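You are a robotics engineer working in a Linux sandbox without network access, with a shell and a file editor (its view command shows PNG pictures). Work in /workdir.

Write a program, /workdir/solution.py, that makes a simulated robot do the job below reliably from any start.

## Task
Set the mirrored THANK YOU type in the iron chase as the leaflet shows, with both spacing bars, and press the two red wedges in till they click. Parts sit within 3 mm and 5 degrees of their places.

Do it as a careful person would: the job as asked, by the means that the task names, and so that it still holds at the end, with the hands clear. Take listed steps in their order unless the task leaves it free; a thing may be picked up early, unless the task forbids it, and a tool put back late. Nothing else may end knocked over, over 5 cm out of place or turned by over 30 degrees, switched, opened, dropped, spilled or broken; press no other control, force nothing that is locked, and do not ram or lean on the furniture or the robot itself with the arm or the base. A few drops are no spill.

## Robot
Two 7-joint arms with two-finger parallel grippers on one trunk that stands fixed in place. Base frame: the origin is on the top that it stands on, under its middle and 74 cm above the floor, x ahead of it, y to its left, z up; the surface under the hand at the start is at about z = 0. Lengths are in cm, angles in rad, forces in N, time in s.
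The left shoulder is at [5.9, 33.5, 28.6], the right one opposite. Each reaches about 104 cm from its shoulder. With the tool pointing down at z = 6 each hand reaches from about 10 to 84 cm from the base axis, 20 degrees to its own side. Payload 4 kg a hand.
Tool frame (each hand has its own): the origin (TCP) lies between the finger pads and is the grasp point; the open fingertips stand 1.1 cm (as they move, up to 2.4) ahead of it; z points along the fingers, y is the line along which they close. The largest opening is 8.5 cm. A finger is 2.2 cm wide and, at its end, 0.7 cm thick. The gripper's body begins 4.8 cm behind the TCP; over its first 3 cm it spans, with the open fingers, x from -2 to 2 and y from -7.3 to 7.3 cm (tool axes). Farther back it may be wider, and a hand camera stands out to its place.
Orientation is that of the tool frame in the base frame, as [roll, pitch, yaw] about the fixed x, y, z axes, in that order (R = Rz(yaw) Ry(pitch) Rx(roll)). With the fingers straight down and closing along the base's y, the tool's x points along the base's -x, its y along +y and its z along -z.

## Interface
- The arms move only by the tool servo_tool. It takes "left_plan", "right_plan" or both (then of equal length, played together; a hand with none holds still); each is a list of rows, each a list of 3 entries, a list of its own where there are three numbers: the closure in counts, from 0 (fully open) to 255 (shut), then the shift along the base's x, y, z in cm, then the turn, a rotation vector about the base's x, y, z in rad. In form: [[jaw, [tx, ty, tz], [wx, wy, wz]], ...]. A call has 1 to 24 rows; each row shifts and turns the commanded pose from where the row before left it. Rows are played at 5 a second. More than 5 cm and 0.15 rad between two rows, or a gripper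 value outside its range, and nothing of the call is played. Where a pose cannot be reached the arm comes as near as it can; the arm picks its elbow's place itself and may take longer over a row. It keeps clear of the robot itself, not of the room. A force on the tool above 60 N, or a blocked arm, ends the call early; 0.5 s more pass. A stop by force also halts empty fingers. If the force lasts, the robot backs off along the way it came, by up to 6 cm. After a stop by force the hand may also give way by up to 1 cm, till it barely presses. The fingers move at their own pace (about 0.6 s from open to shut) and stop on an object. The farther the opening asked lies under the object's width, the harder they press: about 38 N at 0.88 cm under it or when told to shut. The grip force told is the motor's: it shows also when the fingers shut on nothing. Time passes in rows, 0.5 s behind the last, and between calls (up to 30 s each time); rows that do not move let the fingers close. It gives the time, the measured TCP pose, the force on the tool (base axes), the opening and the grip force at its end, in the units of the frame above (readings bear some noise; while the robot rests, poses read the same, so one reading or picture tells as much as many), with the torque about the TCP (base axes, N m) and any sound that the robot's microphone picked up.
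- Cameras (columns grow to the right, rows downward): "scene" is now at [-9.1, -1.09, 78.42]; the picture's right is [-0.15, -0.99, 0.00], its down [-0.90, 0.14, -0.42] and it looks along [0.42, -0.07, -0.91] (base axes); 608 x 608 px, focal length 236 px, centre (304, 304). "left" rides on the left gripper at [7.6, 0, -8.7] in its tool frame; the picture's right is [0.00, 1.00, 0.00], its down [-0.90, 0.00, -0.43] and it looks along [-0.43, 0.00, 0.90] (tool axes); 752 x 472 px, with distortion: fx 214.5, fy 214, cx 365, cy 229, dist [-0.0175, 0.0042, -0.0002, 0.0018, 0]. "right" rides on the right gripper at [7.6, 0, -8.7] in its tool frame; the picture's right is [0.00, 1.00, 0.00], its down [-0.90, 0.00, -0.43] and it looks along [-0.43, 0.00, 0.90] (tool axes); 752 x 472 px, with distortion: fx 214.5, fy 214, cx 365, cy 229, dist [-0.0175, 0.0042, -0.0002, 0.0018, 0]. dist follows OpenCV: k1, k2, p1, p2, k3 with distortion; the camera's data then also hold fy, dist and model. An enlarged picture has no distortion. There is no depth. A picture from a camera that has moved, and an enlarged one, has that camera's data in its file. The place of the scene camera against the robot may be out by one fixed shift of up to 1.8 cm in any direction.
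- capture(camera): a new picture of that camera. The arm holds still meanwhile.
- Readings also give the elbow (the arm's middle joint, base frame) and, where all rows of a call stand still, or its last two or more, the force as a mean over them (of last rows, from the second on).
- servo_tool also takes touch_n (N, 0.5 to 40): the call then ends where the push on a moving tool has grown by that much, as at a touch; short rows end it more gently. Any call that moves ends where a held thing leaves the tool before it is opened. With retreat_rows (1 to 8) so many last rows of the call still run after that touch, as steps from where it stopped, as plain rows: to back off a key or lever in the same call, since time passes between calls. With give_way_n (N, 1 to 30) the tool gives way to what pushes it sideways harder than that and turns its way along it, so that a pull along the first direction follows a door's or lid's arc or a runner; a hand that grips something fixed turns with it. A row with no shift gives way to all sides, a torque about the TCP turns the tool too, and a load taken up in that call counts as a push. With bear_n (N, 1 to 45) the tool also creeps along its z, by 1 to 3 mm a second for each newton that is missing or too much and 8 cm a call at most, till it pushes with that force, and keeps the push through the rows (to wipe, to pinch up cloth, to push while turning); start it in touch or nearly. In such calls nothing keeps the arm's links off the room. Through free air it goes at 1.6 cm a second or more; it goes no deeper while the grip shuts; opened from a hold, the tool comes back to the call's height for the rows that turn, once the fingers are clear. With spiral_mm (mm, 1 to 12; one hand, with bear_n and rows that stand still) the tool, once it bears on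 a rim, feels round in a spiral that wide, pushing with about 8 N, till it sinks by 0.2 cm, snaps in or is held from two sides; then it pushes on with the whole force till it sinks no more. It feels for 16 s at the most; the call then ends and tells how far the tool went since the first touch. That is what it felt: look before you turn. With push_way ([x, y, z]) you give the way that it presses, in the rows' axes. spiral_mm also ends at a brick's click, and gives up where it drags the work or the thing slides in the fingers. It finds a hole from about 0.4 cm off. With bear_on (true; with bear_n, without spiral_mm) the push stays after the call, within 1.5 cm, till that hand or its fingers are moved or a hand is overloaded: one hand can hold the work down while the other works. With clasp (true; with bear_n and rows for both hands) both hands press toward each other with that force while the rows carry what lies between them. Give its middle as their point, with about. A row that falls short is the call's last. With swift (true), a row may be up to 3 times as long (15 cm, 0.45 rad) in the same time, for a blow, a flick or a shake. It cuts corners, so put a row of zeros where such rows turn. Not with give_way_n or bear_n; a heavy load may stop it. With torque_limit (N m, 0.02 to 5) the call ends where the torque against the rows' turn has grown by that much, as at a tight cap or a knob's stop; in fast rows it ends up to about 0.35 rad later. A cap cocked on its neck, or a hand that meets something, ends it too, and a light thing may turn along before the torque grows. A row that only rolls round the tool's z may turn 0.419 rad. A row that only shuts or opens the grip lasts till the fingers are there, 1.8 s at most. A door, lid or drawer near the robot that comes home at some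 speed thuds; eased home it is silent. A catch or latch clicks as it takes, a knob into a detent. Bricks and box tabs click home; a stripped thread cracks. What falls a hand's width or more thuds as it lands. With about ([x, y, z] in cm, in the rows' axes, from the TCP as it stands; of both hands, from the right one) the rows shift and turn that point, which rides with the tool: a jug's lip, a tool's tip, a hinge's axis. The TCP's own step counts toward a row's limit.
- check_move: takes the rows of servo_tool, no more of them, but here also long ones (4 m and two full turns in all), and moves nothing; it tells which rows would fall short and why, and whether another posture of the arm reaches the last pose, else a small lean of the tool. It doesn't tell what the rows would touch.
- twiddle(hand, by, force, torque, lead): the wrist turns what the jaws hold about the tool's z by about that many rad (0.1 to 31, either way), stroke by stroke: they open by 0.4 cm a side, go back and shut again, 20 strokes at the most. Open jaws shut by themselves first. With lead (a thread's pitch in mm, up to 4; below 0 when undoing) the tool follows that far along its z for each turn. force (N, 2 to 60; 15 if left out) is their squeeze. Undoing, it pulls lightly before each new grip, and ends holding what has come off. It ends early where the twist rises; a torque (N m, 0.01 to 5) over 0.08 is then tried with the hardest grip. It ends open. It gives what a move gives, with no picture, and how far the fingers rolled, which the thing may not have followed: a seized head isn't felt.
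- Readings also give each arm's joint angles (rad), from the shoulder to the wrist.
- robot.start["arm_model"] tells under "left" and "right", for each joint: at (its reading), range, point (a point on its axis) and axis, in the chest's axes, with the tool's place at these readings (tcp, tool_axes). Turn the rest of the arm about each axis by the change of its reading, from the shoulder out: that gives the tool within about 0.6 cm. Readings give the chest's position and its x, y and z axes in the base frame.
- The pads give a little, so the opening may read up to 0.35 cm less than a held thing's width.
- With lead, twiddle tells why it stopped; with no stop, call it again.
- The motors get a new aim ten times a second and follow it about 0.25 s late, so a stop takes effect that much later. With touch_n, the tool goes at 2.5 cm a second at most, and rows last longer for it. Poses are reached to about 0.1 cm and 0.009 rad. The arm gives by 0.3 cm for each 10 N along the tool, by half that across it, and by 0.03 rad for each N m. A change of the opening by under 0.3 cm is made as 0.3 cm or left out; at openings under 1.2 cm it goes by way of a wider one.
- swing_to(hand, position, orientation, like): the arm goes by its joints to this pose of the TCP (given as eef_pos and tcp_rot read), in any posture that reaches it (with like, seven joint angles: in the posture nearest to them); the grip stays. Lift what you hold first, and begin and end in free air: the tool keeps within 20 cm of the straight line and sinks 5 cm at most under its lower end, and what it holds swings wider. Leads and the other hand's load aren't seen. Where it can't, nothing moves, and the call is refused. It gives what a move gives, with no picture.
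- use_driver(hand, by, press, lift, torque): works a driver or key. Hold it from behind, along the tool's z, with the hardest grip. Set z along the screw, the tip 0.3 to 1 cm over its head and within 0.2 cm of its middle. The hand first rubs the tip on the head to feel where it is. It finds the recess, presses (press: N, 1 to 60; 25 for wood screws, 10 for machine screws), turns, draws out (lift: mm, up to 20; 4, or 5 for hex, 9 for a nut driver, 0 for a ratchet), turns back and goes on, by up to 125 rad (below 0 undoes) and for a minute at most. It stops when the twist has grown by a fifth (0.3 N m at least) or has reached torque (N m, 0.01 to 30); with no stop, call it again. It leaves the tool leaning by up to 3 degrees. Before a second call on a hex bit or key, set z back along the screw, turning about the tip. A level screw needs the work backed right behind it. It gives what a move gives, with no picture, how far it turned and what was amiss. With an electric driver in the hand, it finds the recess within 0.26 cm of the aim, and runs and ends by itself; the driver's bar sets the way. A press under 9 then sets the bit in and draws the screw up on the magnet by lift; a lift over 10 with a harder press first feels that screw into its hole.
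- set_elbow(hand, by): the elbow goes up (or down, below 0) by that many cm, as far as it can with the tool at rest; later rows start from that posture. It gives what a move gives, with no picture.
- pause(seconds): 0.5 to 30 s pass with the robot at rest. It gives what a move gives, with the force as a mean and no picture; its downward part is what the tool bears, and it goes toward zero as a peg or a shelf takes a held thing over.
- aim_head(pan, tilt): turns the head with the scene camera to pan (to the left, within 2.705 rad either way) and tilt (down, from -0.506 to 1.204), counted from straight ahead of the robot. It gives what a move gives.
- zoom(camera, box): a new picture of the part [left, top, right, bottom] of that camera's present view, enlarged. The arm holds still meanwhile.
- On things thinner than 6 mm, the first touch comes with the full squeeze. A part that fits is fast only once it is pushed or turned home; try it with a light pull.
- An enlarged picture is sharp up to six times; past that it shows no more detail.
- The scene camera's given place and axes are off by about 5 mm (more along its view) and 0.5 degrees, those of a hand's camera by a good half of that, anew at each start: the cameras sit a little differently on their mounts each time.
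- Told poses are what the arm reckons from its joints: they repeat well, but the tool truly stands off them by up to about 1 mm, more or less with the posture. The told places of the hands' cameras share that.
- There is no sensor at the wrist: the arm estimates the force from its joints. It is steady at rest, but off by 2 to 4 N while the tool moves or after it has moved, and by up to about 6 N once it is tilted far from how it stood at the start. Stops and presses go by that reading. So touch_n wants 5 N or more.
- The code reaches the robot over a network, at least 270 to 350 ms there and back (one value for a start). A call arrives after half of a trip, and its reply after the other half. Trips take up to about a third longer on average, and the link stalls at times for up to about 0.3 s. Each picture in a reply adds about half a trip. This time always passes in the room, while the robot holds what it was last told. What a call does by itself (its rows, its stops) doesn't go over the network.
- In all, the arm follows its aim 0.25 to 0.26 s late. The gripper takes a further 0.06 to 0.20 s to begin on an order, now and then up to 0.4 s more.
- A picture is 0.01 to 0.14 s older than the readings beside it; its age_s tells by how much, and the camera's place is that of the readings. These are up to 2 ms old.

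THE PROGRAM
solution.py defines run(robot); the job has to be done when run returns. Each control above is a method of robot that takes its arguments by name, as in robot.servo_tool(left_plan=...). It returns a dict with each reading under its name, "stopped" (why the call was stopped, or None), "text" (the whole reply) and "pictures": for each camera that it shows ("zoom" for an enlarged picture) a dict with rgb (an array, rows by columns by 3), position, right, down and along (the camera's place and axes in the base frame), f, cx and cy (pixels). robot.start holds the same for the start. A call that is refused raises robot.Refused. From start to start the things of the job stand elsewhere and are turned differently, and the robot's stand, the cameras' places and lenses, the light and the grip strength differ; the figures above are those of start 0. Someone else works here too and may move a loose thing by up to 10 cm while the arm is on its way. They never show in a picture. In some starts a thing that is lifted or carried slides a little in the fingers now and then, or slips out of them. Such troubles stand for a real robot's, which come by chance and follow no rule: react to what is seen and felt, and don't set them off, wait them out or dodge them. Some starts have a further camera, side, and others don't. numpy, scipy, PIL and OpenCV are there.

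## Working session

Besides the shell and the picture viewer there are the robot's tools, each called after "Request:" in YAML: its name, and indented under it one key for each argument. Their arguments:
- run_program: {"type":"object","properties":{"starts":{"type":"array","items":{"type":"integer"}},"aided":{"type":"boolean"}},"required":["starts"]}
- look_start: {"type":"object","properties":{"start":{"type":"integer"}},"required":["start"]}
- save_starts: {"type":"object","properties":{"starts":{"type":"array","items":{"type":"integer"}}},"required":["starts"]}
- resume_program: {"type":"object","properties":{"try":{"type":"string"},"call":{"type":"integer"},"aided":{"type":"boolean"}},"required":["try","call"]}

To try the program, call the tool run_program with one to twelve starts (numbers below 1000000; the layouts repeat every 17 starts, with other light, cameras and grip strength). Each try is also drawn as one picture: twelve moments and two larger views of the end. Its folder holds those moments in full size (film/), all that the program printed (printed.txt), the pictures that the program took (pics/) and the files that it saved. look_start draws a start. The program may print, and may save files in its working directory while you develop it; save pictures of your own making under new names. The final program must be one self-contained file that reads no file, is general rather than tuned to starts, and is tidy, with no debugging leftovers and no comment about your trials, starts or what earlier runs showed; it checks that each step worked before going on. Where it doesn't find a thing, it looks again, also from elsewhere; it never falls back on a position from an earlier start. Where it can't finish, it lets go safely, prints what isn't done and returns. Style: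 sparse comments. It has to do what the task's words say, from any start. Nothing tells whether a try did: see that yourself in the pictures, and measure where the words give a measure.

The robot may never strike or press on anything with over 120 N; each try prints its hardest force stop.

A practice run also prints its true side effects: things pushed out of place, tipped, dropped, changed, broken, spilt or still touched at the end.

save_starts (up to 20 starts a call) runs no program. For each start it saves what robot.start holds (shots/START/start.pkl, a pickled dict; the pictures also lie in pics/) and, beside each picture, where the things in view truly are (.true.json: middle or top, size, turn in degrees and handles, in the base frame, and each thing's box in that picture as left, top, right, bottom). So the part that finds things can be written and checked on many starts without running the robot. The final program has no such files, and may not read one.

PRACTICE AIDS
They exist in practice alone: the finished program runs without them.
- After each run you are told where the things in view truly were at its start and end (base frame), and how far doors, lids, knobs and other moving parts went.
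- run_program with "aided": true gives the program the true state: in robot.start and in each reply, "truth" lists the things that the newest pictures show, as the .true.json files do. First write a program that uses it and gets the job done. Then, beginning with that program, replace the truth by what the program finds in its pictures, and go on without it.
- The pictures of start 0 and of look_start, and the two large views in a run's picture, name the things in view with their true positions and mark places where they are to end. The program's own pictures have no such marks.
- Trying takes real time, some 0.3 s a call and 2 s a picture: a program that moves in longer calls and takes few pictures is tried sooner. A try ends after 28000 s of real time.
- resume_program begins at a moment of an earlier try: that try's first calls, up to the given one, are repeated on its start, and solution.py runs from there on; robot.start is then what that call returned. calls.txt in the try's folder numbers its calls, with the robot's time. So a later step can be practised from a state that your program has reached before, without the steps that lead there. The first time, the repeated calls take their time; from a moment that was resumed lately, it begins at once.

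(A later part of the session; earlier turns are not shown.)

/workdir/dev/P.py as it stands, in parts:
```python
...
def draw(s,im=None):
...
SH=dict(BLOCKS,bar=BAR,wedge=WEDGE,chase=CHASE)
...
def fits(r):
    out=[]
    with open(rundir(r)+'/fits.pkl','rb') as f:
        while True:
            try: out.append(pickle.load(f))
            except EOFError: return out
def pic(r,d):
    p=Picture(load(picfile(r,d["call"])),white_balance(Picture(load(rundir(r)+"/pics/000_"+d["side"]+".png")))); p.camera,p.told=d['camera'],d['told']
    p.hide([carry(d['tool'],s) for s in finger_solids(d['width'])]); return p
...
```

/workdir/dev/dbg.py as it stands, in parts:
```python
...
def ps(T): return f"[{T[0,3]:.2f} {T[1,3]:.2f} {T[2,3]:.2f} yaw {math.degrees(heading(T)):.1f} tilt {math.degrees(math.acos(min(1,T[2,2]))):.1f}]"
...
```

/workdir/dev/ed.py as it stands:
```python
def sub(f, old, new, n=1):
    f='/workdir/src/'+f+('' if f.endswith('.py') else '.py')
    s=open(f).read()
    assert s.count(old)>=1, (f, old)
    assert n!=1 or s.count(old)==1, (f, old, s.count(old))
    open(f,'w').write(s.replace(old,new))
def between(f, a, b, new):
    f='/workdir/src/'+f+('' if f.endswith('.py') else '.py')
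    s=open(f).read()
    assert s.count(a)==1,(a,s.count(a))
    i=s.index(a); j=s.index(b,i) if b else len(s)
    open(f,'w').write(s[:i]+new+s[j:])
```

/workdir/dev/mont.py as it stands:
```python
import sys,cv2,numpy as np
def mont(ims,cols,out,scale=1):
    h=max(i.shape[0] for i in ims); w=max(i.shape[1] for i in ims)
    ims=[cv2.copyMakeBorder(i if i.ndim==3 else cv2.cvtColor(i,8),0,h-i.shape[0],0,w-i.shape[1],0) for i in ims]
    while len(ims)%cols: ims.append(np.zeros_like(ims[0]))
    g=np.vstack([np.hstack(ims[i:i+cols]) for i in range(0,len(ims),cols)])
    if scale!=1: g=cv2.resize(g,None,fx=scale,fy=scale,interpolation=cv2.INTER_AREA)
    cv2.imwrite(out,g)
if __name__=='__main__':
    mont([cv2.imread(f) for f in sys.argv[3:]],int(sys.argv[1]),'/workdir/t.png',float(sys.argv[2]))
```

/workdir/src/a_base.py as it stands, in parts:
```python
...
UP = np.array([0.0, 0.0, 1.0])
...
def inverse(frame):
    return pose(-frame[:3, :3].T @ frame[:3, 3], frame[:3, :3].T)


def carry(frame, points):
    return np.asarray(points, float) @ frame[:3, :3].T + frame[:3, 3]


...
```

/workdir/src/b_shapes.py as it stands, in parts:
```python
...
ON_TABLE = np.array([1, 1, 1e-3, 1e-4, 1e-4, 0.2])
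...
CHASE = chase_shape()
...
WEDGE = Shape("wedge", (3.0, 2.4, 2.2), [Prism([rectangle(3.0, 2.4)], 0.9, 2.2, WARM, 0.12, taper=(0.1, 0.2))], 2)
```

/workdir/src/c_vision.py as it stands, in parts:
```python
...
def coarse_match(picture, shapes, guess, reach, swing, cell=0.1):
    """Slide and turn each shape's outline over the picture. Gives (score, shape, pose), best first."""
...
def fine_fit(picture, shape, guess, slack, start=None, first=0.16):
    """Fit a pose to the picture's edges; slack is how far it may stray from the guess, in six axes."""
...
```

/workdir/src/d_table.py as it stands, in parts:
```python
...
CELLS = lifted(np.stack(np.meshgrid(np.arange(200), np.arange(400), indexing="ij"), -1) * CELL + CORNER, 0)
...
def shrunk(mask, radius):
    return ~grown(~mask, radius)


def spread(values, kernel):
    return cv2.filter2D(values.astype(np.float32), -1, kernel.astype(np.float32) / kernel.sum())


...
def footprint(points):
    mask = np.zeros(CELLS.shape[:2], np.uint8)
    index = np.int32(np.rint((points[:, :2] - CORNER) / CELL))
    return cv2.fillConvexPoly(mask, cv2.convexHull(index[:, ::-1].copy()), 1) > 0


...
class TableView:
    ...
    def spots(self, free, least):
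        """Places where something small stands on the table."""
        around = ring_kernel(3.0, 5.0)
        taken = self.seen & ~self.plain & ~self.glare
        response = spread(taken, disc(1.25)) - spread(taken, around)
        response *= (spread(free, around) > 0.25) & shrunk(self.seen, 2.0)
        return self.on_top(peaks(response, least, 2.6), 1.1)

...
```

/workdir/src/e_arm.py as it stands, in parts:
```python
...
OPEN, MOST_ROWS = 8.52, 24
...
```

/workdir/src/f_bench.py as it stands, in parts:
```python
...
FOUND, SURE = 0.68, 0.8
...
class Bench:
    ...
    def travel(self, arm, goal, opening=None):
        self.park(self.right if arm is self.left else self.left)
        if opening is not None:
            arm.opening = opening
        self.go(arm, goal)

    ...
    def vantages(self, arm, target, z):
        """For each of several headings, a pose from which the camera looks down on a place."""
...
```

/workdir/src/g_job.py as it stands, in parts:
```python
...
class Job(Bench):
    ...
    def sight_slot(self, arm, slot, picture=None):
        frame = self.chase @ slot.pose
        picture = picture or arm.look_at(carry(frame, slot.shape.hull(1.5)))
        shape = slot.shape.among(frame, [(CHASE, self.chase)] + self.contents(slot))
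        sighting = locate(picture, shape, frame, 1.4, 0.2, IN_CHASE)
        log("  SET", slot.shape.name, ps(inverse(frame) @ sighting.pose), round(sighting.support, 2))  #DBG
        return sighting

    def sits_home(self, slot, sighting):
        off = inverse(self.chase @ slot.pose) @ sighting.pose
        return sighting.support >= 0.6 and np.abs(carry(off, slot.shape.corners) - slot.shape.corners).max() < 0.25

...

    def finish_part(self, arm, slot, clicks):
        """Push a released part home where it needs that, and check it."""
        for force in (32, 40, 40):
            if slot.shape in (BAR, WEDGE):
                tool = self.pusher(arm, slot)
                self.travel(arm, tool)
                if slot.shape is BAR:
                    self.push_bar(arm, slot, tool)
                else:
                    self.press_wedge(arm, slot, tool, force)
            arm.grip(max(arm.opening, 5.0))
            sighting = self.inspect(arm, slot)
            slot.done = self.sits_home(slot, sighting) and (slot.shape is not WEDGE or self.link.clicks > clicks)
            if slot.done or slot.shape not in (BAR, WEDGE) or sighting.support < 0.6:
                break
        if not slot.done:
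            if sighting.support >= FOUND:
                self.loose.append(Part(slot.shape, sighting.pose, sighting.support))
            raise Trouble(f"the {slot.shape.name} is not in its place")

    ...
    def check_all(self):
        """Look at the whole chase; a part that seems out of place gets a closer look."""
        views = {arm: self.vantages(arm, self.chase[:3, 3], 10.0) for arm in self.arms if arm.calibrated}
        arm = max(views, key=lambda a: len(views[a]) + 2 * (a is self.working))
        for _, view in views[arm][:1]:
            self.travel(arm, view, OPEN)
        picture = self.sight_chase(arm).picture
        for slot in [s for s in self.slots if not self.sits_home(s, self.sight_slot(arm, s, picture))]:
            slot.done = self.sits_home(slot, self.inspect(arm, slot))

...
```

View /workdir/t.png

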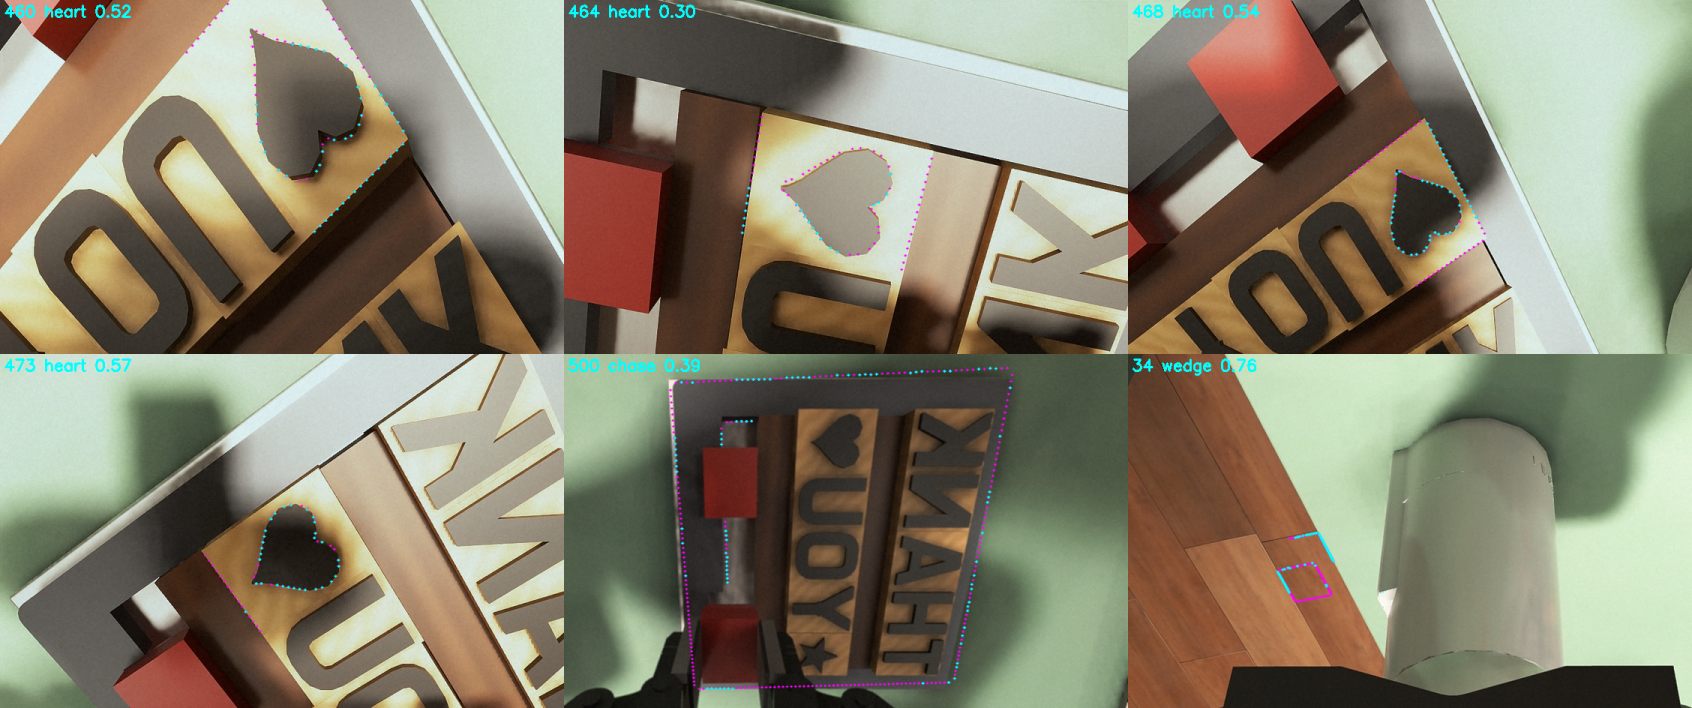

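```bash
cd /workdir/dev && python3 - <<'E'
from ed import *
sub('d_table','''        response *= (spread(free, around) > 0.25) & shrunk(self.seen, 2.0)
''','''        response *= (spread(free, around) > 0.25) & shrunk(self.seen, 2.0) & footprint(np.r_[CELLS[free], [UP]])
''')
between('g_job','''    def sits_home(self, slot, sighting):''','''    def finish_part''','''    def sits_home(self, slot, *sightings):
        """Whether one clear sighting, or two faint ones, show the part in its slot."""
        place, corners = self.chase @ slot.pose, slot.shape.corners
        supports = [s.support for s in sightings
                    if np.abs(carry(inverse(place) @ s.pose, corners) - corners).max() < 0.25]
        clearest = max(s.support for s in sightings)
        return max(supports, default=0) >= 0.6 or (clearest < FOUND and sum(s >= 0.45 for s in supports) >= 2)

    def inspect(self, arm, slot):
        """Look at the part of a slot, from the side as well if need be. Gives if it is home, and the best sighting."""
        sightings = [self.sight_slot(arm, slot)]
        for _, view in self.vantages(arm, (self.chase @ slot.pose)[:3, 3], 10.0)[:5]:
            if not self.sits_home(slot, *sightings) and sum(s.support >= SURE for s in sightings) < 2:
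                self.travel(arm, view, OPEN)
                sightings.append(self.sight_slot(arm, slot))
        return self.sits_home(slot, *sightings), max(sightings, key=lambda s: s.support)

''')
sub('g_job','''            sighting = self.inspect(arm, slot)
            slot.done = self.sits_home(slot, sighting) and (slot.shape is not WEDGE or self.link.clicks > clicks)
''','''            home, sighting = self.inspect(arm, slot)
            slot.done = home and (slot.shape is not WEDGE or self.link.clicks > clicks)
''')
sub('g_job','''slot.done = self.sits_home(slot, self.inspect(arm, slot))''','''slot.done = self.inspect(arm, slot)[0]''')
E
grep -n " chase \[\|mount" ../runs/039_start263/log.txt | cut -c1-210 | tail -14; python3 - <<'E'
from P import *
r='039_start263'; F=fits(r); d=[d for d in F if d['call']==500][-1]; p=pic(r,d); sh=copy.copy(CHASE); sh.neighbours=[(SH[n],m) for n,m in d['among']]
print(ps(d['guess']),d['args'])
for first in(.1,.25): s=fine_fit(p,sh,d['guess'],ON_TABLE,None,first); print(first,ps(s.pose),s.support)
sc,_,f=coarse_match(p,[sh],d['guess'],.6,.05,.15)[0]; print(sc,ps(f))
s=fine_fit(p,sh,d['guess'],ON_TABLE,None,.1)
im=draw(s); cv2.imwrite('/workdir/t.png',np.uint8(255*(im/255)**.7))
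E
```

```text
301: 259 397.4~   chase [29.05 38.56 -0.00 yaw -95.3 tilt 0.0] 0.88
324: 283 434.8~   chase [29.05 38.62 -0.00 yaw -95.3 tilt 0.0] 0.8
342: 301 460.3~   chase [29.02 38.59 -0.00 yaw -95.3 tilt 0.0] 0.63
356: 315 487.2~   chase [29.12 38.62 -0.38 yaw -95.2 tilt 0.2] 0.68
360: 319 492.9    chase [29.31 38.40 0.01 yaw -95.4 tilt 0.2] 0.49
364: 323 498.0    chase [29.46 38.79 -0.11 yaw -95.9 tilt 0.9] 0.59
365: 323 498.0   mount right [  25.51   59.71 -402.98    0.57   -5.03   -2.3 ] [29.18 38.76 -0.00 yaw -95.2 tilt 0.0] [('[29.20 38.75 -0.00 yaw -95.2 tilt 0.0]', 0.69), ('[29.12 38.77 -0.00 yaw -95.2 tilt 0.0]'
379: 337 518.2    chase [29.07 38.88 -0.00 yaw -95.0 tilt 0.0] 0.48
405: 364 561.7    chase [29.05 38.54 -0.00 yaw -95.3 tilt 0.0] 0.72
440: 402 620.5~   chase [29.09 38.65 -0.00 yaw -95.1 tilt 0.0] 0.68
477: 439 681.9~   chase [29.05 38.59 -0.00 yaw -95.4 tilt 0.0] 0.96
536: 500 777.2    chase [29.24 38.98 -0.00 yaw -93.3 tilt 0.0] 0.39
562: 526 818.5    chase [29.04 38.60 -0.00 yaw -95.4 tilt 0.0] 0.98
580: 545 847.4~   chase [29.06 38.58 -0.00 yaw -95.4 tilt 0.0] 0.97
[29.07 38.62 -0.00 yaw -95.3 tilt 0.0] (0.6, 0.05, array([1. , 1. , 0. , 0. , 0. , 0.2]), 0.25)
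0.1 [29.04 38.59 -0.00 yaw -95.3 tilt 0.0] 0.3285024166107178
0.25 [29.04 38.61 -0.00 yaw -95.3 tilt 0.0] 0.33816424012184143
0.4357481300830841 [29.26 39.05 -0.00 yaw -93.4 tilt 0.0]
```

View /workdir/t.png

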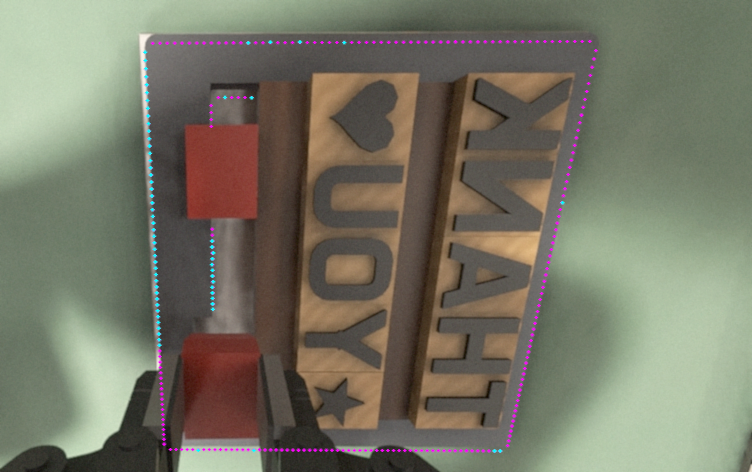

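```bash
cd /workdir; ls; wc -l src/*; cat dev/final.sh; cat dev/b.sh
```

```text
dev
final_v1.py
ov.py
ov0.png
ov1.png
pics
runs
shots
solution.py
src
src_bak1
src_bak2
src_bak3
src_bak4
src_bak5
start0
t.png
t2.png
   91 src/a_base.py
  155 src/b_shapes.py
  263 src/c_vision.py
  158 src/d_table.py
  323 src/e_arm.py
  306 src/f_bench.py
  503 src/g_job.py
 1799 total
#!/bin/bash
cd /workdir; cat src/*.py | grep -v '#DBG' > solution.py
python3 - <<'P'
import ast,re,collections,builtins
s=open('/workdir/solution.py').read()
t=ast.parse(s)
for i,l in enumerate(s.splitlines(),1):
    if len(l)>120: print('long',i,len(l))
    if l!=l.rstrip(): print('trail',i)
for m in re.finditer(r'\n\n\n\n',s): print('blank',s[:m.start()].count('\n'))
loads=collections.Counter(); defs=set()
for n in ast.walk(t):
    if isinstance(n,ast.Name):
        if isinstance(n.ctx,ast.Load): loads[n.id]+=1
        else: defs.add(n.id)
    elif isinstance(n,ast.Attribute):
        if isinstance(n.ctx,ast.Load): loads[n.attr]+=1
        else: defs.add(n.attr)
    elif isinstance(n,(ast.FunctionDef,ast.ClassDef)): defs.add(n.name)
    elif isinstance(n,ast.alias): defs.add(n.asname or n.name)
    elif isinstance(n,ast.arg): defs.add(n.arg)
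    elif isinstance(n,ast.ExceptHandler) and n.name: defs.add(n.name)
print('unused',sorted(d for d in defs if not loads[d]))
print('undefined',sorted({n.id for n in ast.walk(t) if isinstance(n,ast.Name)}-defs-set(dir(builtins))))
for f in ast.walk(t):
    if isinstance(f,ast.FunctionDef):
        st={n.id for n in ast.walk(f) if isinstance(n,ast.Name) and not isinstance(n.ctx,ast.Load)}|{a.arg for a in f.args.args}
        ld={n.id for n in ast.walk(f) if isinstance(n,ast.Name) and isinstance(n.ctx,ast.Load)}
        if st-ld-{'_','self'}: print(f.name,st-ld-{'_','self'})
print(len(s.splitlines()),'lines')
P
#!/bin/bash
cd /workdir; cat src/*.py dev/dbg.py > solution.py; python3 -c "
import ast;ast.parse(open('/workdir/solution.py').read())"
```

```bash
cd /workdir; cat src/a_base* src/b_shapes* src/c_vision*
```

```text
"""Set the mirrored THANK YOU type in the iron chase and lock it with the two wedges.

Lengths are in cm and angles in rad. Poses are 4 x 4 matrices.
"""
import contextlib
import copy
import functools
import itertools
import math
import re

import cv2
import numpy as np
from numpy.lib.stride_tricks import sliding_window_view
from scipy.ndimage import gaussian_filter1d
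from scipy.optimize import least_squares
from scipy.spatial.transform import Rotation

UP = np.array([0.0, 0.0, 1.0])


# ---------------------------------------------------------------- geometry

def turn(vector):
    return cv2.Rodrigues(np.array(vector, float))[0]


def rotvec(matrix):
    return Rotation.from_matrix(matrix).as_rotvec()


def pose(place=(0, 0, 0), axes=None, yaw=0.0):
    result = np.eye(4)
    result[:3, :3] = turn(UP * yaw) if axes is None else axes
    result[:3, 3] = place
    return result


def offset(six):
    return pose(six[:3], turn(six[3:6]))


def shifted(frame, by):
    return pose(frame[:3, 3] + by, frame[:3, :3])


def inverse(frame):
    return pose(-frame[:3, :3].T @ frame[:3, 3], frame[:3, :3].T)


def carry(frame, points):
    return np.asarray(points, float) @ frame[:3, :3].T + frame[:3, 3]


def heading(frame):
    return math.atan2(frame[1, 0], frame[0, 0])


def slant(frame):
    return math.acos(min(1.0, abs(frame[2, 2])))


def twist(first, second):
    return float(np.linalg.norm(rotvec(first[:3, :3] @ second[:3, :3].T)))


def wrap(angle):
    return (angle + math.pi) % math.tau - math.pi


def gap(first, second):
    return float(np.linalg.norm(first[:2, 3] - second[:2, 3]))


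def on_level(point, eye, z):
    """Where the sight line through a point meets a level."""
    return eye + (point - eye) * (z - eye[2]) / (point[..., 2:] - eye[2])


def rectangle(width, depth):
    return np.array([[-1, -1], [1, -1], [1, 1], [-1, 1]]) * [width / 2, depth / 2]


def box(xs, ys, zs):
    return np.array(list(itertools.product(xs, ys, zs)), float)


def lifted(points, z):
    points = np.asarray(points, float)
    return np.concatenate([points, np.full(points.shape[:-1] + (1,), z)], -1)


# ---------------------------------------------------------------- the things

# Each kind of edge has a tone (a mix of log colours) that rises toward its inside.
WARM, GLYPH, IRON, CREASE = range(4)
TONES = np.float32([[1, -0.5, -0.5], [-1.4, 0.5, 0.5], [0, -1, 0], [0.34, 0.33, 0.33]])
EDGE_FLOOR = np.float32([0.015, 0.025, 0.03, 0.02])
EDGE_WEIGHT = np.float32([1.0, 1.0, 1.0, 0.4])
MOUNT_SLACK = np.array([0.1, 0.1, 0.1, 0.002, 0.002, 0.002])
ON_TABLE = np.array([1, 1, 1e-3, 1e-4, 1e-4, 0.2])
ROUGH = np.array([1, 1, 0.5, 0.015, 0.015, 0.2])
ASKEW = np.array([1, 1, 1, 0.3, 0.3, 0.3])

FLOOR, RIM = 0.8, 1.8
INNER_X, HEAD_Y, TONGUE_Y, NOTCH_Y = 6.53, 6.29, -5.48, -6.28
NOTCH_X = (1.97, 5.03)
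BLOCK_DEPTH, SHOULDER, TYPE_HIGH = 3.4, 2.05, 2.3


class Prism:
    """Upright walls over closed outlines that have their material on the left; a taper thins the foot in x and y."""

    def __init__(self, outlines, low, high, kind, spacing, walls=True, trim=0.06, taper=None):
        self.outlines = [np.array(o, float) for o in outlines]
        self.low, self.high, self.kind, self.walls, self.taper = low, high, kind, walls, taper
        points, ways = [], []
        for outline in self.outlines:
            for a, b in zip(outline, np.roll(outline, -1, 0)):
                length = np.linalg.norm(b - a)
                count = max(1, round((length - 2 * trim) / spacing))
                along = trim + (np.arange(count) + 0.5) / count * (length - 2 * trim)
                points += [a + (b - a) * s / length for s in along]
                ways += [(b - a) / length] * count
        self.points, self.ways = np.array(points), np.array(ways)
        self.cover = np.zeros((360, 360), np.uint8)
        cv2.fillPoly(self.cover, [np.int32(o * 20 + 180.5) for o in self.outlines], 1)
        self.cover = cv2.erode(self.cover, np.ones((3, 3), np.uint8))

    def hides(self, points, eye):
        share = (self.high - points[:, 2:]) / (eye[2] - points[:, 2:])
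        index = np.clip((points[:, :2] + share * (eye - points)[:, :2]) * 20 + 180.5, 0, 359).astype(int)
        return (share[:, 0] > 1e-6) & (self.cover[index[:, 1], index[:, 0]] > 0)

    def edges(self, eye):
        sight = eye[:2] - self.points
        facing = (sight[:, 0] * self.ways[:, 1] - sight[:, 1] * self.ways[:, 0]) / (eye[2] - self.high)
        points = lifted(self.points, self.high)
        points[facing > 0, 2] = self.low
        if self.taper:
            foot = facing > np.abs(self.ways[:, ::-1]) @ self.taper / self.low
            points[foot] = lifted(self.points[foot] * (1 - self.taper / self.points.max(0)), 0)
        ways, kinds = lifted(self.ways, 0), np.full(len(points), self.kind)
        crease = (facing * (self.high - self.low) > 0.25) & self.walls
        return (np.r_[points, lifted(self.points[crease], self.high)], np.r_[ways, ways[crease]],
                np.r_[kinds, np.full(crease.sum(), CREASE)])


class Shape:
    def __init__(self, name, size, prisms, symmetry=1, least_seen=0.6):
        self.name, self.size, self.prisms = name, np.array(size), prisms
        self.symmetry, self.least_seen = symmetry, least_seen
        self.height, self.neighbours, self.upright = size[2], [], self
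        self.radius = math.hypot(size[0], size[1]) / 2
        self.corners = box((-size[0] / 2, size[0] / 2), (-size[1] / 2, size[1] / 2), (0, size[2]))

    def edges(self, eye):
        points, ways, kinds = (np.concatenate(part) for part in zip(*(p.edges(eye) for p in self.prisms)))
        keep = ~np.any([p.hides(points, eye) for p in self.prisms], 0)
        for other, into in self.neighbours:
            keep &= ~other.covers(carry(into, points), carry(into, eye))
        return points[keep], ways[keep], kinds[keep]

    def covers(self, points, eye):
        """Which points lie against this shape or behind it."""
        if self.prisms[0].kind == IRON:
            return self.prisms[0].hides(points, eye)
        body = self.size * [0.5, 0.5, 0] + [0.12, 0.12, self.prisms[0].high + 0.05]
        limits = (np.array([body * [-1, -1, 0] - UP, body])[:, None] - points) / (eye - points + 1e-9)
        behind = np.maximum(limits.min(0).max(1), 0) < limits.max(0).min(1)
        return behind | self.prisms[-1].hides(points, eye)

    def among(self, frame, others):
        """This shape at a pose where other (shape, pose) pairs hide some of its edges."""
        nested = copy.copy(self)
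        nested.neighbours = [(other, inverse(place) @ frame) for other, place in others]
        return nested

    def hull(self, margin=0.0):
        return self.corners + margin * np.sign(self.corners) * [1, 1, 0]

    def tumbled(self):
        """The plain boxes that this part shows when it lies on a side or on its face. Rolls about x bring it up."""
        width, depth, height = *self.size[:2], self.prisms[0].high
        sizes = [(width, height, depth), (depth, height, width), (depth, width, self.height)]
        boxes = [Shape(self.name, size, [Prism([rectangle(*size[:2])], 0, size[2], WARM, 0.16)], 2)
                 for size in (sizes if width < 4 else sizes[:1])]
        for plain in boxes:
            plain.upright = self
        return boxes


def chase_shape():
    near, far = NOTCH_X
    side = [(INNER_X, HEAD_Y), (INNER_X, TONGUE_Y), (far, TONGUE_Y), (far, NOTCH_Y), (near, NOTCH_Y), (near, TONGUE_Y)]
    opening = side + [(-x, y) for x, y in side[::-1]]
    iron = Prism([rectangle(16.0, 15.4), opening], FLOOR, RIM, IRON, 0.25, trim=0.15)
    return Shape("chase", (16.8, 16.2, RIM), [iron], least_seen=0.25)


def mirrored(half):
    return half + [(-x, y) for x, y in half[::-1] if x]


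def spun(half):
    return half + [(-x, -y) for x, y in half]


def bowl(x, y, radius):
    return [(x - radius * (1 - math.sin(a)), y + radius * (1 - math.cos(a))) for a in np.linspace(0, math.pi / 2, 5)]


def ring(x, y, radius):
    lower = bowl(x, -y, radius)
    return mirrored(lower + [(u, -v) for u, v in lower[::-1]])


def block_shape(name, width, *outlines, symmetry=1):
    body = Prism([rectangle(width, BLOCK_DEPTH)], 0, SHOULDER, WARM, 0.16)
    face = Prism(outlines, SHOULDER, TYPE_HIGH, GLYPH, 0.14, walls=False)
    return Shape(name, (width, BLOCK_DEPTH, TYPE_HIGH), [body, face], symmetry)


CHASE = chase_shape()
BLOCKS = {shape.name: shape for shape in (
    block_shape("T", 2.36, mirrored([(0.3, -1.5), (0.3, 0.9), (1.01, 0.9), (1.01, 1.5)])),
    block_shape("H", 2.61, mirrored([(0.53, -0.3), (0.53, -1.5), (1.13, -1.5), (1.13, 1.5), (0.53, 1.5), (0.53, 0.3)]),
                symmetry=2),
    block_shape("A", 2.81, mirrored([(0.48, -0.96), (0.63, -1.5), (1.24, -1.5), (0.41, 1.5)]),
                [(0, 0.73), (0.33, -0.45), (-0.33, -0.45)]),
    block_shape("N", 2.69, spun([(0.57, 0.38), (0.57, -1.5), (1.17, -1.5), (1.17, 1.5), (0.55, 1.5)]), symmetry=2),
    block_shape("K", 2.46, [(1.07, -1.5), (1.07, 1.5), (0.47, 1.5), (0.47, 0.27), (-0.44, 1.5), (-1.1, 1.5),
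                            (-0.3, 0.28), (-1.1, -1.5), (-0.47, -1.5), (0.11, -0.3), (0.47, -0.79), (0.47, -1.5)]),
    block_shape("star", 2.5, [(r * math.sin(a), r * math.cos(a) - 0.1) for r, a in
                              zip(itertools.cycle((1.13, 0.48)), -np.arange(10) * math.pi / 5)]),
    block_shape("Y", 2.76, mirrored([(0.3, -1.5), (0.3, -0.2), (1.25, 1.5), (0.59, 1.5), (0, 0.5)])),
    block_shape("O", 2.63, ring(1.15, 1.5, 0.84), ring(0.55, 0.9, 0.24)[::-1], symmetry=2),
    block_shape("U", 2.44, mirrored(bowl(1.05, -1.5, 0.84) + [(1.05, 1.5), (0.45, 1.5)]
                                    + bowl(0.45, -0.9, 0.24)[::-1])),
    block_shape("heart", 2.6, mirrored([(0, -1.12), (0.2, -0.81), (0.94, 0), (1.08, 0.42), (0.94, 0.85),
                                        (0.57, 1.05), (0.22, 0.95), (0, 0.69)])),
)}
BAR = Shape("bar", (12.93, 1.6, 1.3), [Prism([rectangle(12.93, 1.6)], 0, 1.3, WARM, 0.2)], 2)
WEDGE = Shape("wedge", (3.0, 2.4, 2.2), [Prism([rectangle(3.0, 2.4)], 0.9, 2.2, WARM, 0.12, taper=(0.1, 0.2))], 2)


# ---------------------------------------------------------------- pictures

TABLE_TINT = np.float32([0.865, 1.0, 0.8])


class Picture:
    def __init__(self, data, gains=np.float32([1, 1, 1])):
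        rgb, self.full = data["rgb"] * gains, 255 * np.minimum(gains, 1)
        self.rgb = np.where(data["rgb"] > 250, np.maximum(rgb, rgb[..., 1:2] * TABLE_TINT), rgb)
        axes = Rotation.from_matrix(np.stack([data[k] for k in ("right", "down", "along")], 1))
        self.camera = self.told = pose(data["position"], axes.as_matrix())
        self.focal = data["f"]
        self.centre = np.array([data["cx"], data["cy"]]) - 0.5
        self.size = np.array(self.rgb.shape[1::-1])
        self.hidden = np.zeros(self.rgb.shape[:2], np.uint8)

    @property
    def eye(self):
        return self.camera[:3, 3]

    def project(self, points, camera=None):
        local = carry(inverse(self.camera if camera is None else camera), points)
        return local[..., :2] / np.maximum(local[..., 2:], 1e-3) * self.focal + self.centre

    def scale(self, point):
        return self.focal / np.linalg.norm(point - self.eye)

    def sample(self, pixels, image=None):
        pixels = np.clip(pixels, -9, 9999).astype(np.float32)
        return cv2.remap(self.rgb if image is None else image, pixels, None, cv2.INTER_LINEAR,
                         borderMode=cv2.BORDER_REPLICATE)

    def hide(self, solids):
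        cover = np.zeros_like(self.hidden)
        for corners in solids:
            pixels = np.clip(self.project(corners), -3e4, 3e4).astype(np.int32)
            cv2.fillConvexPoly(cover, cv2.convexHull(pixels), 1)
        self.hidden = self.hidden | cv2.dilate(cover, np.ones((5, 5), np.uint8))

    def shows(self, pixels, border=4):
        inside = np.all((pixels >= border) & (pixels < self.size - border), -1)
        index = np.clip(pixels, 0, self.size - 1).astype(int)
        return inside & (self.hidden[index[..., 1], index[..., 0]] == 0)

    def holds(self, points):
        pixels = self.project(points)
        return bool(np.all((pixels >= 0) & (pixels < self.size)))

    def plan_view(self, plane, half, cell):
        """Resample the square round a plane's origin as seen from straight above it."""
        steps = np.arange(-half, half + 1) * cell
        pixels = self.project(carry(plane, lifted(np.stack(np.meshgrid(steps, steps), -1), 0)))
        blur = 0.4 * cell * self.scale(plane[:3, 3])
        source = cv2.GaussianBlur(self.rgb, (0, 0), blur) if blur > 0.6 else self.rgb
        return self.sample(pixels, source), pixels


def tones(rgb):
    return np.log(rgb + 12) @ TONES.T


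def coarse_match(picture, shapes, guess, reach, swing, cell=0.1):
    """Slide and turn each shape's outline over the picture. Gives (score, shape, pose), best first."""
    level = shapes[0].height
    plane = guess @ pose((0, 0, level))
    slide = int(math.ceil(reach / cell))
    half = slide + int((max(s.radius for s in shapes) + 2.5) / cell)
    view, pixels = picture.plan_view(plane, half, cell)
    seen = picture.shows(pixels)
    tone = cv2.GaussianBlur(tones(view), (0, 0), 0.8)
    slope = np.stack([cv2.Sobel(tone, -1, 1, 0), cv2.Sobel(tone, -1, 0, 1)], -1) / 8
    slope /= np.linalg.norm(slope, axis=-1, keepdims=True) + EDGE_FLOOR[:, None]
    angles = np.arange(24) * math.tau / 24
    fit = np.einsum("yxkd,db->kbyx", slope, np.float32([np.cos(angles), np.sin(angles)]))
    fit[CREASE] = np.abs(fit[CREASE])
    fit = np.where(seen, np.maximum(fit, 0) ** 2, np.float32(0.2)).astype(np.float32)
    windows = sliding_window_view(fit, (2 * slide + 1,) * 2, (2, 3))
    eye = carry(inverse(guess), picture.eye)
    found = []
    for shape in shapes:
        span = min(swing, math.pi / shape.symmetry)
        count = 2 * int(math.ceil(span * shape.radius / (1.6 * cell))) + 1
        best = (-1.0, shape, guess)
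        for yaw in np.linspace(-span, span, count):
            frame = pose(yaw=yaw)
            points, tangents, kinds = shape.edges(carry(inverse(frame), eye))
            if len(points) < 8:
                continue
            keep = np.linspace(0, len(points) - 1, min(len(points), 110)).astype(int)
            ends = carry(frame, [points[keep], points[keep] + 0.01 * tangents[keep]])
            flat = eye[:2] + (ends[..., :2] - eye[:2]) * (eye[2] - level) / (eye[2] - ends[..., 2:])
            way = flat[1] - flat[0]
            bins = np.rint(np.arctan2(way[:, 0], -way[:, 1]) * 24 / math.tau).astype(int) % 24
            at = np.clip(np.rint(flat[0] / cell).astype(int) + half - slide, 0, 2 * (half - slide))
            score = np.tensordot(EDGE_WEIGHT[kinds[keep]], windows[kinds[keep], bins, at[:, 1], at[:, 0]], 1)
            score /= EDGE_WEIGHT[kinds[keep]].sum()
            row, column = np.unravel_index(score.argmax(), score.shape)
            if score[row, column] > best[0]:
                place = ((column - slide) * cell, (row - slide) * cell, 0)
                best = (float(score[row, column]), shape, guess @ pose(place, yaw=yaw))
        found.append(best)
    return sorted(found, key=lambda item: -item[0])


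def trace_edges(picture, shape, frame, reach):
    """Look for each model edge point along its normal in the picture."""
    points, tangents, kinds = shape.edges(carry(inverse(frame), picture.eye))
    pixels = picture.project(carry(frame, points))
    keep = picture.shows(pixels)
    if keep.sum() < 8:
        return None
    points, tangents, kinds, pixels = points[keep], tangents[keep], kinds[keep], pixels[keep]
    way = picture.project(carry(frame, points + 0.01 * tangents)) - pixels
    way /= np.linalg.norm(way, axis=1, keepdims=True) + 1e-9
    inward = way[:, ::-1] * [1, -1]
    steps = np.arange(-int(2 * reach) - 6, int(2 * reach) + 7) / 2
    lines = pixels[:, None] + steps[:, None] * inward[:, None]
    spread = np.clip(0.03 * picture.scale(frame[:3, 3]), 0.5, 2.5)
    profile = np.mean([picture.sample(lines + k * spread * way[:, None]) for k in (-1, -0.5, 0, 0.5, 1)], 0)
    strength = np.linalg.norm(gaussian_filter1d(profile, 1.6, 1, order=1), axis=2)
    strength /= np.sqrt(profile.mean((1, 2))[:, None] + 10)
    rise = gaussian_filter1d(tones(profile), 3.0, 1, order=1)[np.arange(len(kinds)), :, kinds]
    gate = np.where(kinds[:, None] == CREASE, 1, np.clip(rise / 0.008, 0, 1))
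    peak = (strength >= np.roll(strength, 1, 1)) & (strength > np.roll(strength, -1, 1))
    merit = np.sqrt(strength) * gate * peak * np.exp(-0.5 * (steps / reach) ** 2) * (np.abs(steps) <= reach)
    best, rows = np.clip(merit.argmax(1), 1, len(steps) - 2), np.arange(len(kinds))
    before, top, after = (strength[rows, best + k] for k in (-1, 0, 1))
    shift = steps[best] + 0.25 * (before - after) / np.minimum(before - 2 * top + after, -1e-6)
    hit = (merit[rows, best] > 0) & (top * gate[rows, best] > 0.07)
    washed_out = (profile / picture.full)[..., :2].min((1, 2)) > 0.92
    return dict(points=points[hit], pixels=(pixels + shift[:, None] * inward)[hit], normals=inward[hit],
                kinds=kinds[hit], tried=kinds[hit | ~washed_out])


def edge_errors(picture, frame, edges, camera=None):
    return np.sum((picture.project(carry(frame, edges["points"]), camera) - edges["pixels"]) * edges["normals"], 1)


class Sighting:
    def __init__(self, shape, frame, support, picture, edges):
        self.shape, self.pose, self.support, self.picture, self.edges = shape, frame, support, picture, edges


def fine_fit(picture, shape, guess, slack, start=None, first=0.16):
    """Fit a pose to the picture's edges; slack is how far it may stray from the guess, in six axes."""
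    scale = picture.scale(guess[:3, 3])
    change = np.zeros(6)
    if start is not None:
        lead = inverse(guess) @ start
        change = np.r_[lead[:3, 3], rotvec(lead[:3, :3])]
    for reach in (first, 0.6 * first, 0.06, 0.04):
        reach = max(reach * scale, 1.6)
        edges = trace_edges(picture, shape, guess @ offset(change), reach)
        if edges is None or len(edges["points"]) < 8:
            return Sighting(shape, guess, 0.0, picture, None)
        for _ in range(4):
            errors = edge_errors(picture, guess @ offset(change), edges)
            slopes = np.stack([edge_errors(picture, guess @ offset(change + 1e-4 * e), edges) - errors
                               for e in np.eye(6)], 1) / 1e-4
            weights = EDGE_WEIGHT[edges["kinds"]] / (1 + (errors / (0.3 * reach)) ** 2) / max(1, 0.3 * reach) ** 2
            stiffness = 1 / np.square(slack)
            change -= np.linalg.solve(slopes.T * weights @ slopes + np.diag(stiffness),
                                      slopes.T @ (weights * errors) + stiffness * change)
    frame = guess @ offset(change)
    close = np.abs(edge_errors(picture, frame, edges)) < max(0.9, 0.022 * scale)
    support = EDGE_WEIGHT[edges["kinds"][close]].sum() / EDGE_WEIGHT[edges["tried"]].sum()
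    total = len(shape.edges(carry(inverse(frame), picture.eye))[0])
    support *= min(1.0, len(edges["tried"]) / (shape.least_seen * max(total, 1)))
    return Sighting(shape, frame, float(support), picture, edges)


def fit_mount(sightings, mount):
    """Find how a hand camera sits on its mount from several sightings of one thing at rest."""
    first = sightings[0].pose
    rest = pose([*first[:2, 3], 0], yaw=heading(first))

    def errors(x):
        frame = rest @ offset([x[6], x[7], x[8], 0, 0, x[9]])
        parts = [edge_errors(s.picture, frame, s.edges, s.picture.told @ offset(x[:6])) for s in sightings]
        soft = np.concatenate(parts)
        soft = np.sign(soft) * np.sqrt(np.log1p(soft ** 2) + 0.01 * np.abs(soft))
        return np.r_[soft, x[:6] / MOUNT_SLACK, x[8] / 0.005]

    x = least_squares(errors, np.r_[mount, np.zeros(4)], x_scale=np.r_[MOUNT_SLACK, 0.1, 0.1, 0.1, 0.01]).x
    return x[:6], rest @ offset([x[6], x[7], x[8], 0, 0, x[9]])


def locate(picture, shape, guess, reach, swing=0.12, slack=ON_TABLE, first=0.16):
    """Find a shape within some reach of where it is expected, trying other heights and leans if need be."""
    cell = 0.1 if shape.radius < 4 else 0.15
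    leads = [sign * slack[k] * np.eye(6)[k] for k in (2, 3, 4) if slack[k] > 0.1 for sign in (-1, 1)]
    best = fine_fit(picture, shape, guess, slack, None, 0.1)
    for lead in [np.zeros(6)] + leads:
        if best.support >= 0.85:
            break
        start = coarse_match(picture, [shape], guess @ offset(lead), reach, swing, cell)[0][2]
        fit = fine_fit(picture, shape, guess, slack, start, first)
        if fit.support > best.support + 0.06:
            best = fit
    return best


def colours(sighting, points):
    return sighting.picture.sample(sighting.picture.project(carry(sighting.pose, points))[None])[0]


def has_its_colour(sighting):
    shape = sighting.shape
    grid = np.linspace(-0.4, 0.4, 7)
    top = colours(sighting, box(grid, grid, (1,)) * shape.size)
    redness = np.median(np.log(top + 12) @ [1, -1.5, 0.5])
    low, high = {BAR: (0.08, 0.55), WEDGE: (0.12, 9)}.get(shape.upright, (-9, 0.5))
    return low < redness < high and (shape is shape.upright or np.percentile(tones(top)[:, WARM], 10) > 0.08)


def identify(picture, place, reach=1.5, slack=ON_TABLE):
    """The part that stands near a place, as far as the picture tells."""
    guess = pose(place)
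    options = (coarse_match(picture, list(BLOCKS.values()), guess, reach, math.pi)[:3]
               + coarse_match(picture, [WEDGE], guess, reach, math.pi)
               + coarse_match(picture, [BAR], guess, 6.5, math.pi, 0.2))
    fits = [fine_fit(picture, shape, frame, slack, first=0.25 if shape is BAR else 0.16)
            for score, shape, frame in options if score > 0.3]
    log("    id", place[:2], [(o[1].name, round(o[0], 2)) for o in options], [(s.shape.name, round(s.support, 2)) for s in fits], level=2)  #DBG
    return max(filter(has_its_colour, fits), key=lambda s: s.support, default=None)


def warm_spots(picture, place, reach, known):
    """Where there is something of wood or red near a place, apart from the known (shape, pose) pairs."""
    picture = copy.copy(picture)
    picture.hide([carry(frame, shape.corners) for shape, frame in known])
    plane, half = pose([*place[:2], 2.5]), int(reach / 0.25)
    view, pixels = picture.plan_view(plane, half, 0.25)
    warm = cv2.GaussianBlur(np.clip(4 * tones(view)[..., WARM] - 0.5, 0, 1) * picture.shows(pixels), (0, 0), 4)
    tops = (warm >= cv2.dilate(warm, np.ones((13, 13), np.uint8))) & (warm > 0.15)
    return carry(plane, lifted(np.argwhere(tops)[:, ::-1] - half, 0) * 0.25)


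def find_fallen(picture, shape, place, levels):
    """A part near a place that may lean, or stand or lie at one of some levels."""
    reach, cell = (6.5, 0.2) if shape is BAR else (2.0, 0.12)
    leans = [pose(axes=turn(angle * np.array([math.cos(way), math.sin(way), 0])))
             for angle, count in ((0, 1), (0.35, 6), (0.7, 12)) for way in np.arange(count) * math.tau / count]
    guesses = [pose([*place[:2], shape.height + 0.9]) @ lean @ pose(-UP * shape.height) for lean in leans]
    options = sorted((coarse_match(picture, [shape], g, reach, math.pi, cell)[0] for g in guesses), key=lambda o: -o[0])
    fits = [fine_fit(picture, shape, fine_fit(picture, shape, frame, ASKEW, first=0.25).pose, ASKEW)
            for score, _, frame in options[:8] if score > 0.3]
    for body, level in itertools.product([shape] + shape.tumbled, levels):
        guess = pose([*on_level(place, picture.eye, level + body.height)[:2], level])
        fits.append(fine_fit(picture, body, coarse_match(picture, [body], guess, reach, math.pi, cell)[0][2], ON_TABLE))
    log("    fallen", place[:2], [(s.shape.size.tolist() if s.shape is not shape else ps(s.pose), round(s.support, 2)) for s in sorted(fits, key=lambda s: -s.support)[:3]], level=2)  #DBG
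    fits = [s for s in fits if has_its_colour(s) and carry(s.pose, s.shape.corners)[:, 2].min() > -0.5]
    return max(fits, key=lambda s: s.support - 0.2 * slant(s.pose), default=None)


def find_chase(picture, place, shape=CHASE, reach=3.0):
    score, _, frame = coarse_match(picture, [shape], pose(place), reach, math.pi, 0.25)[0]
    log("    chase?", place[:2], score, level=2)  #DBG
    if score < 0.3:
        return None
    return max((locate(picture, shape, frame @ pose(yaw=k * math.pi / 2), 0.8, 0.03, ROUGH, 0.3) for k in range(4)),
               key=lambda s: s.support)
```

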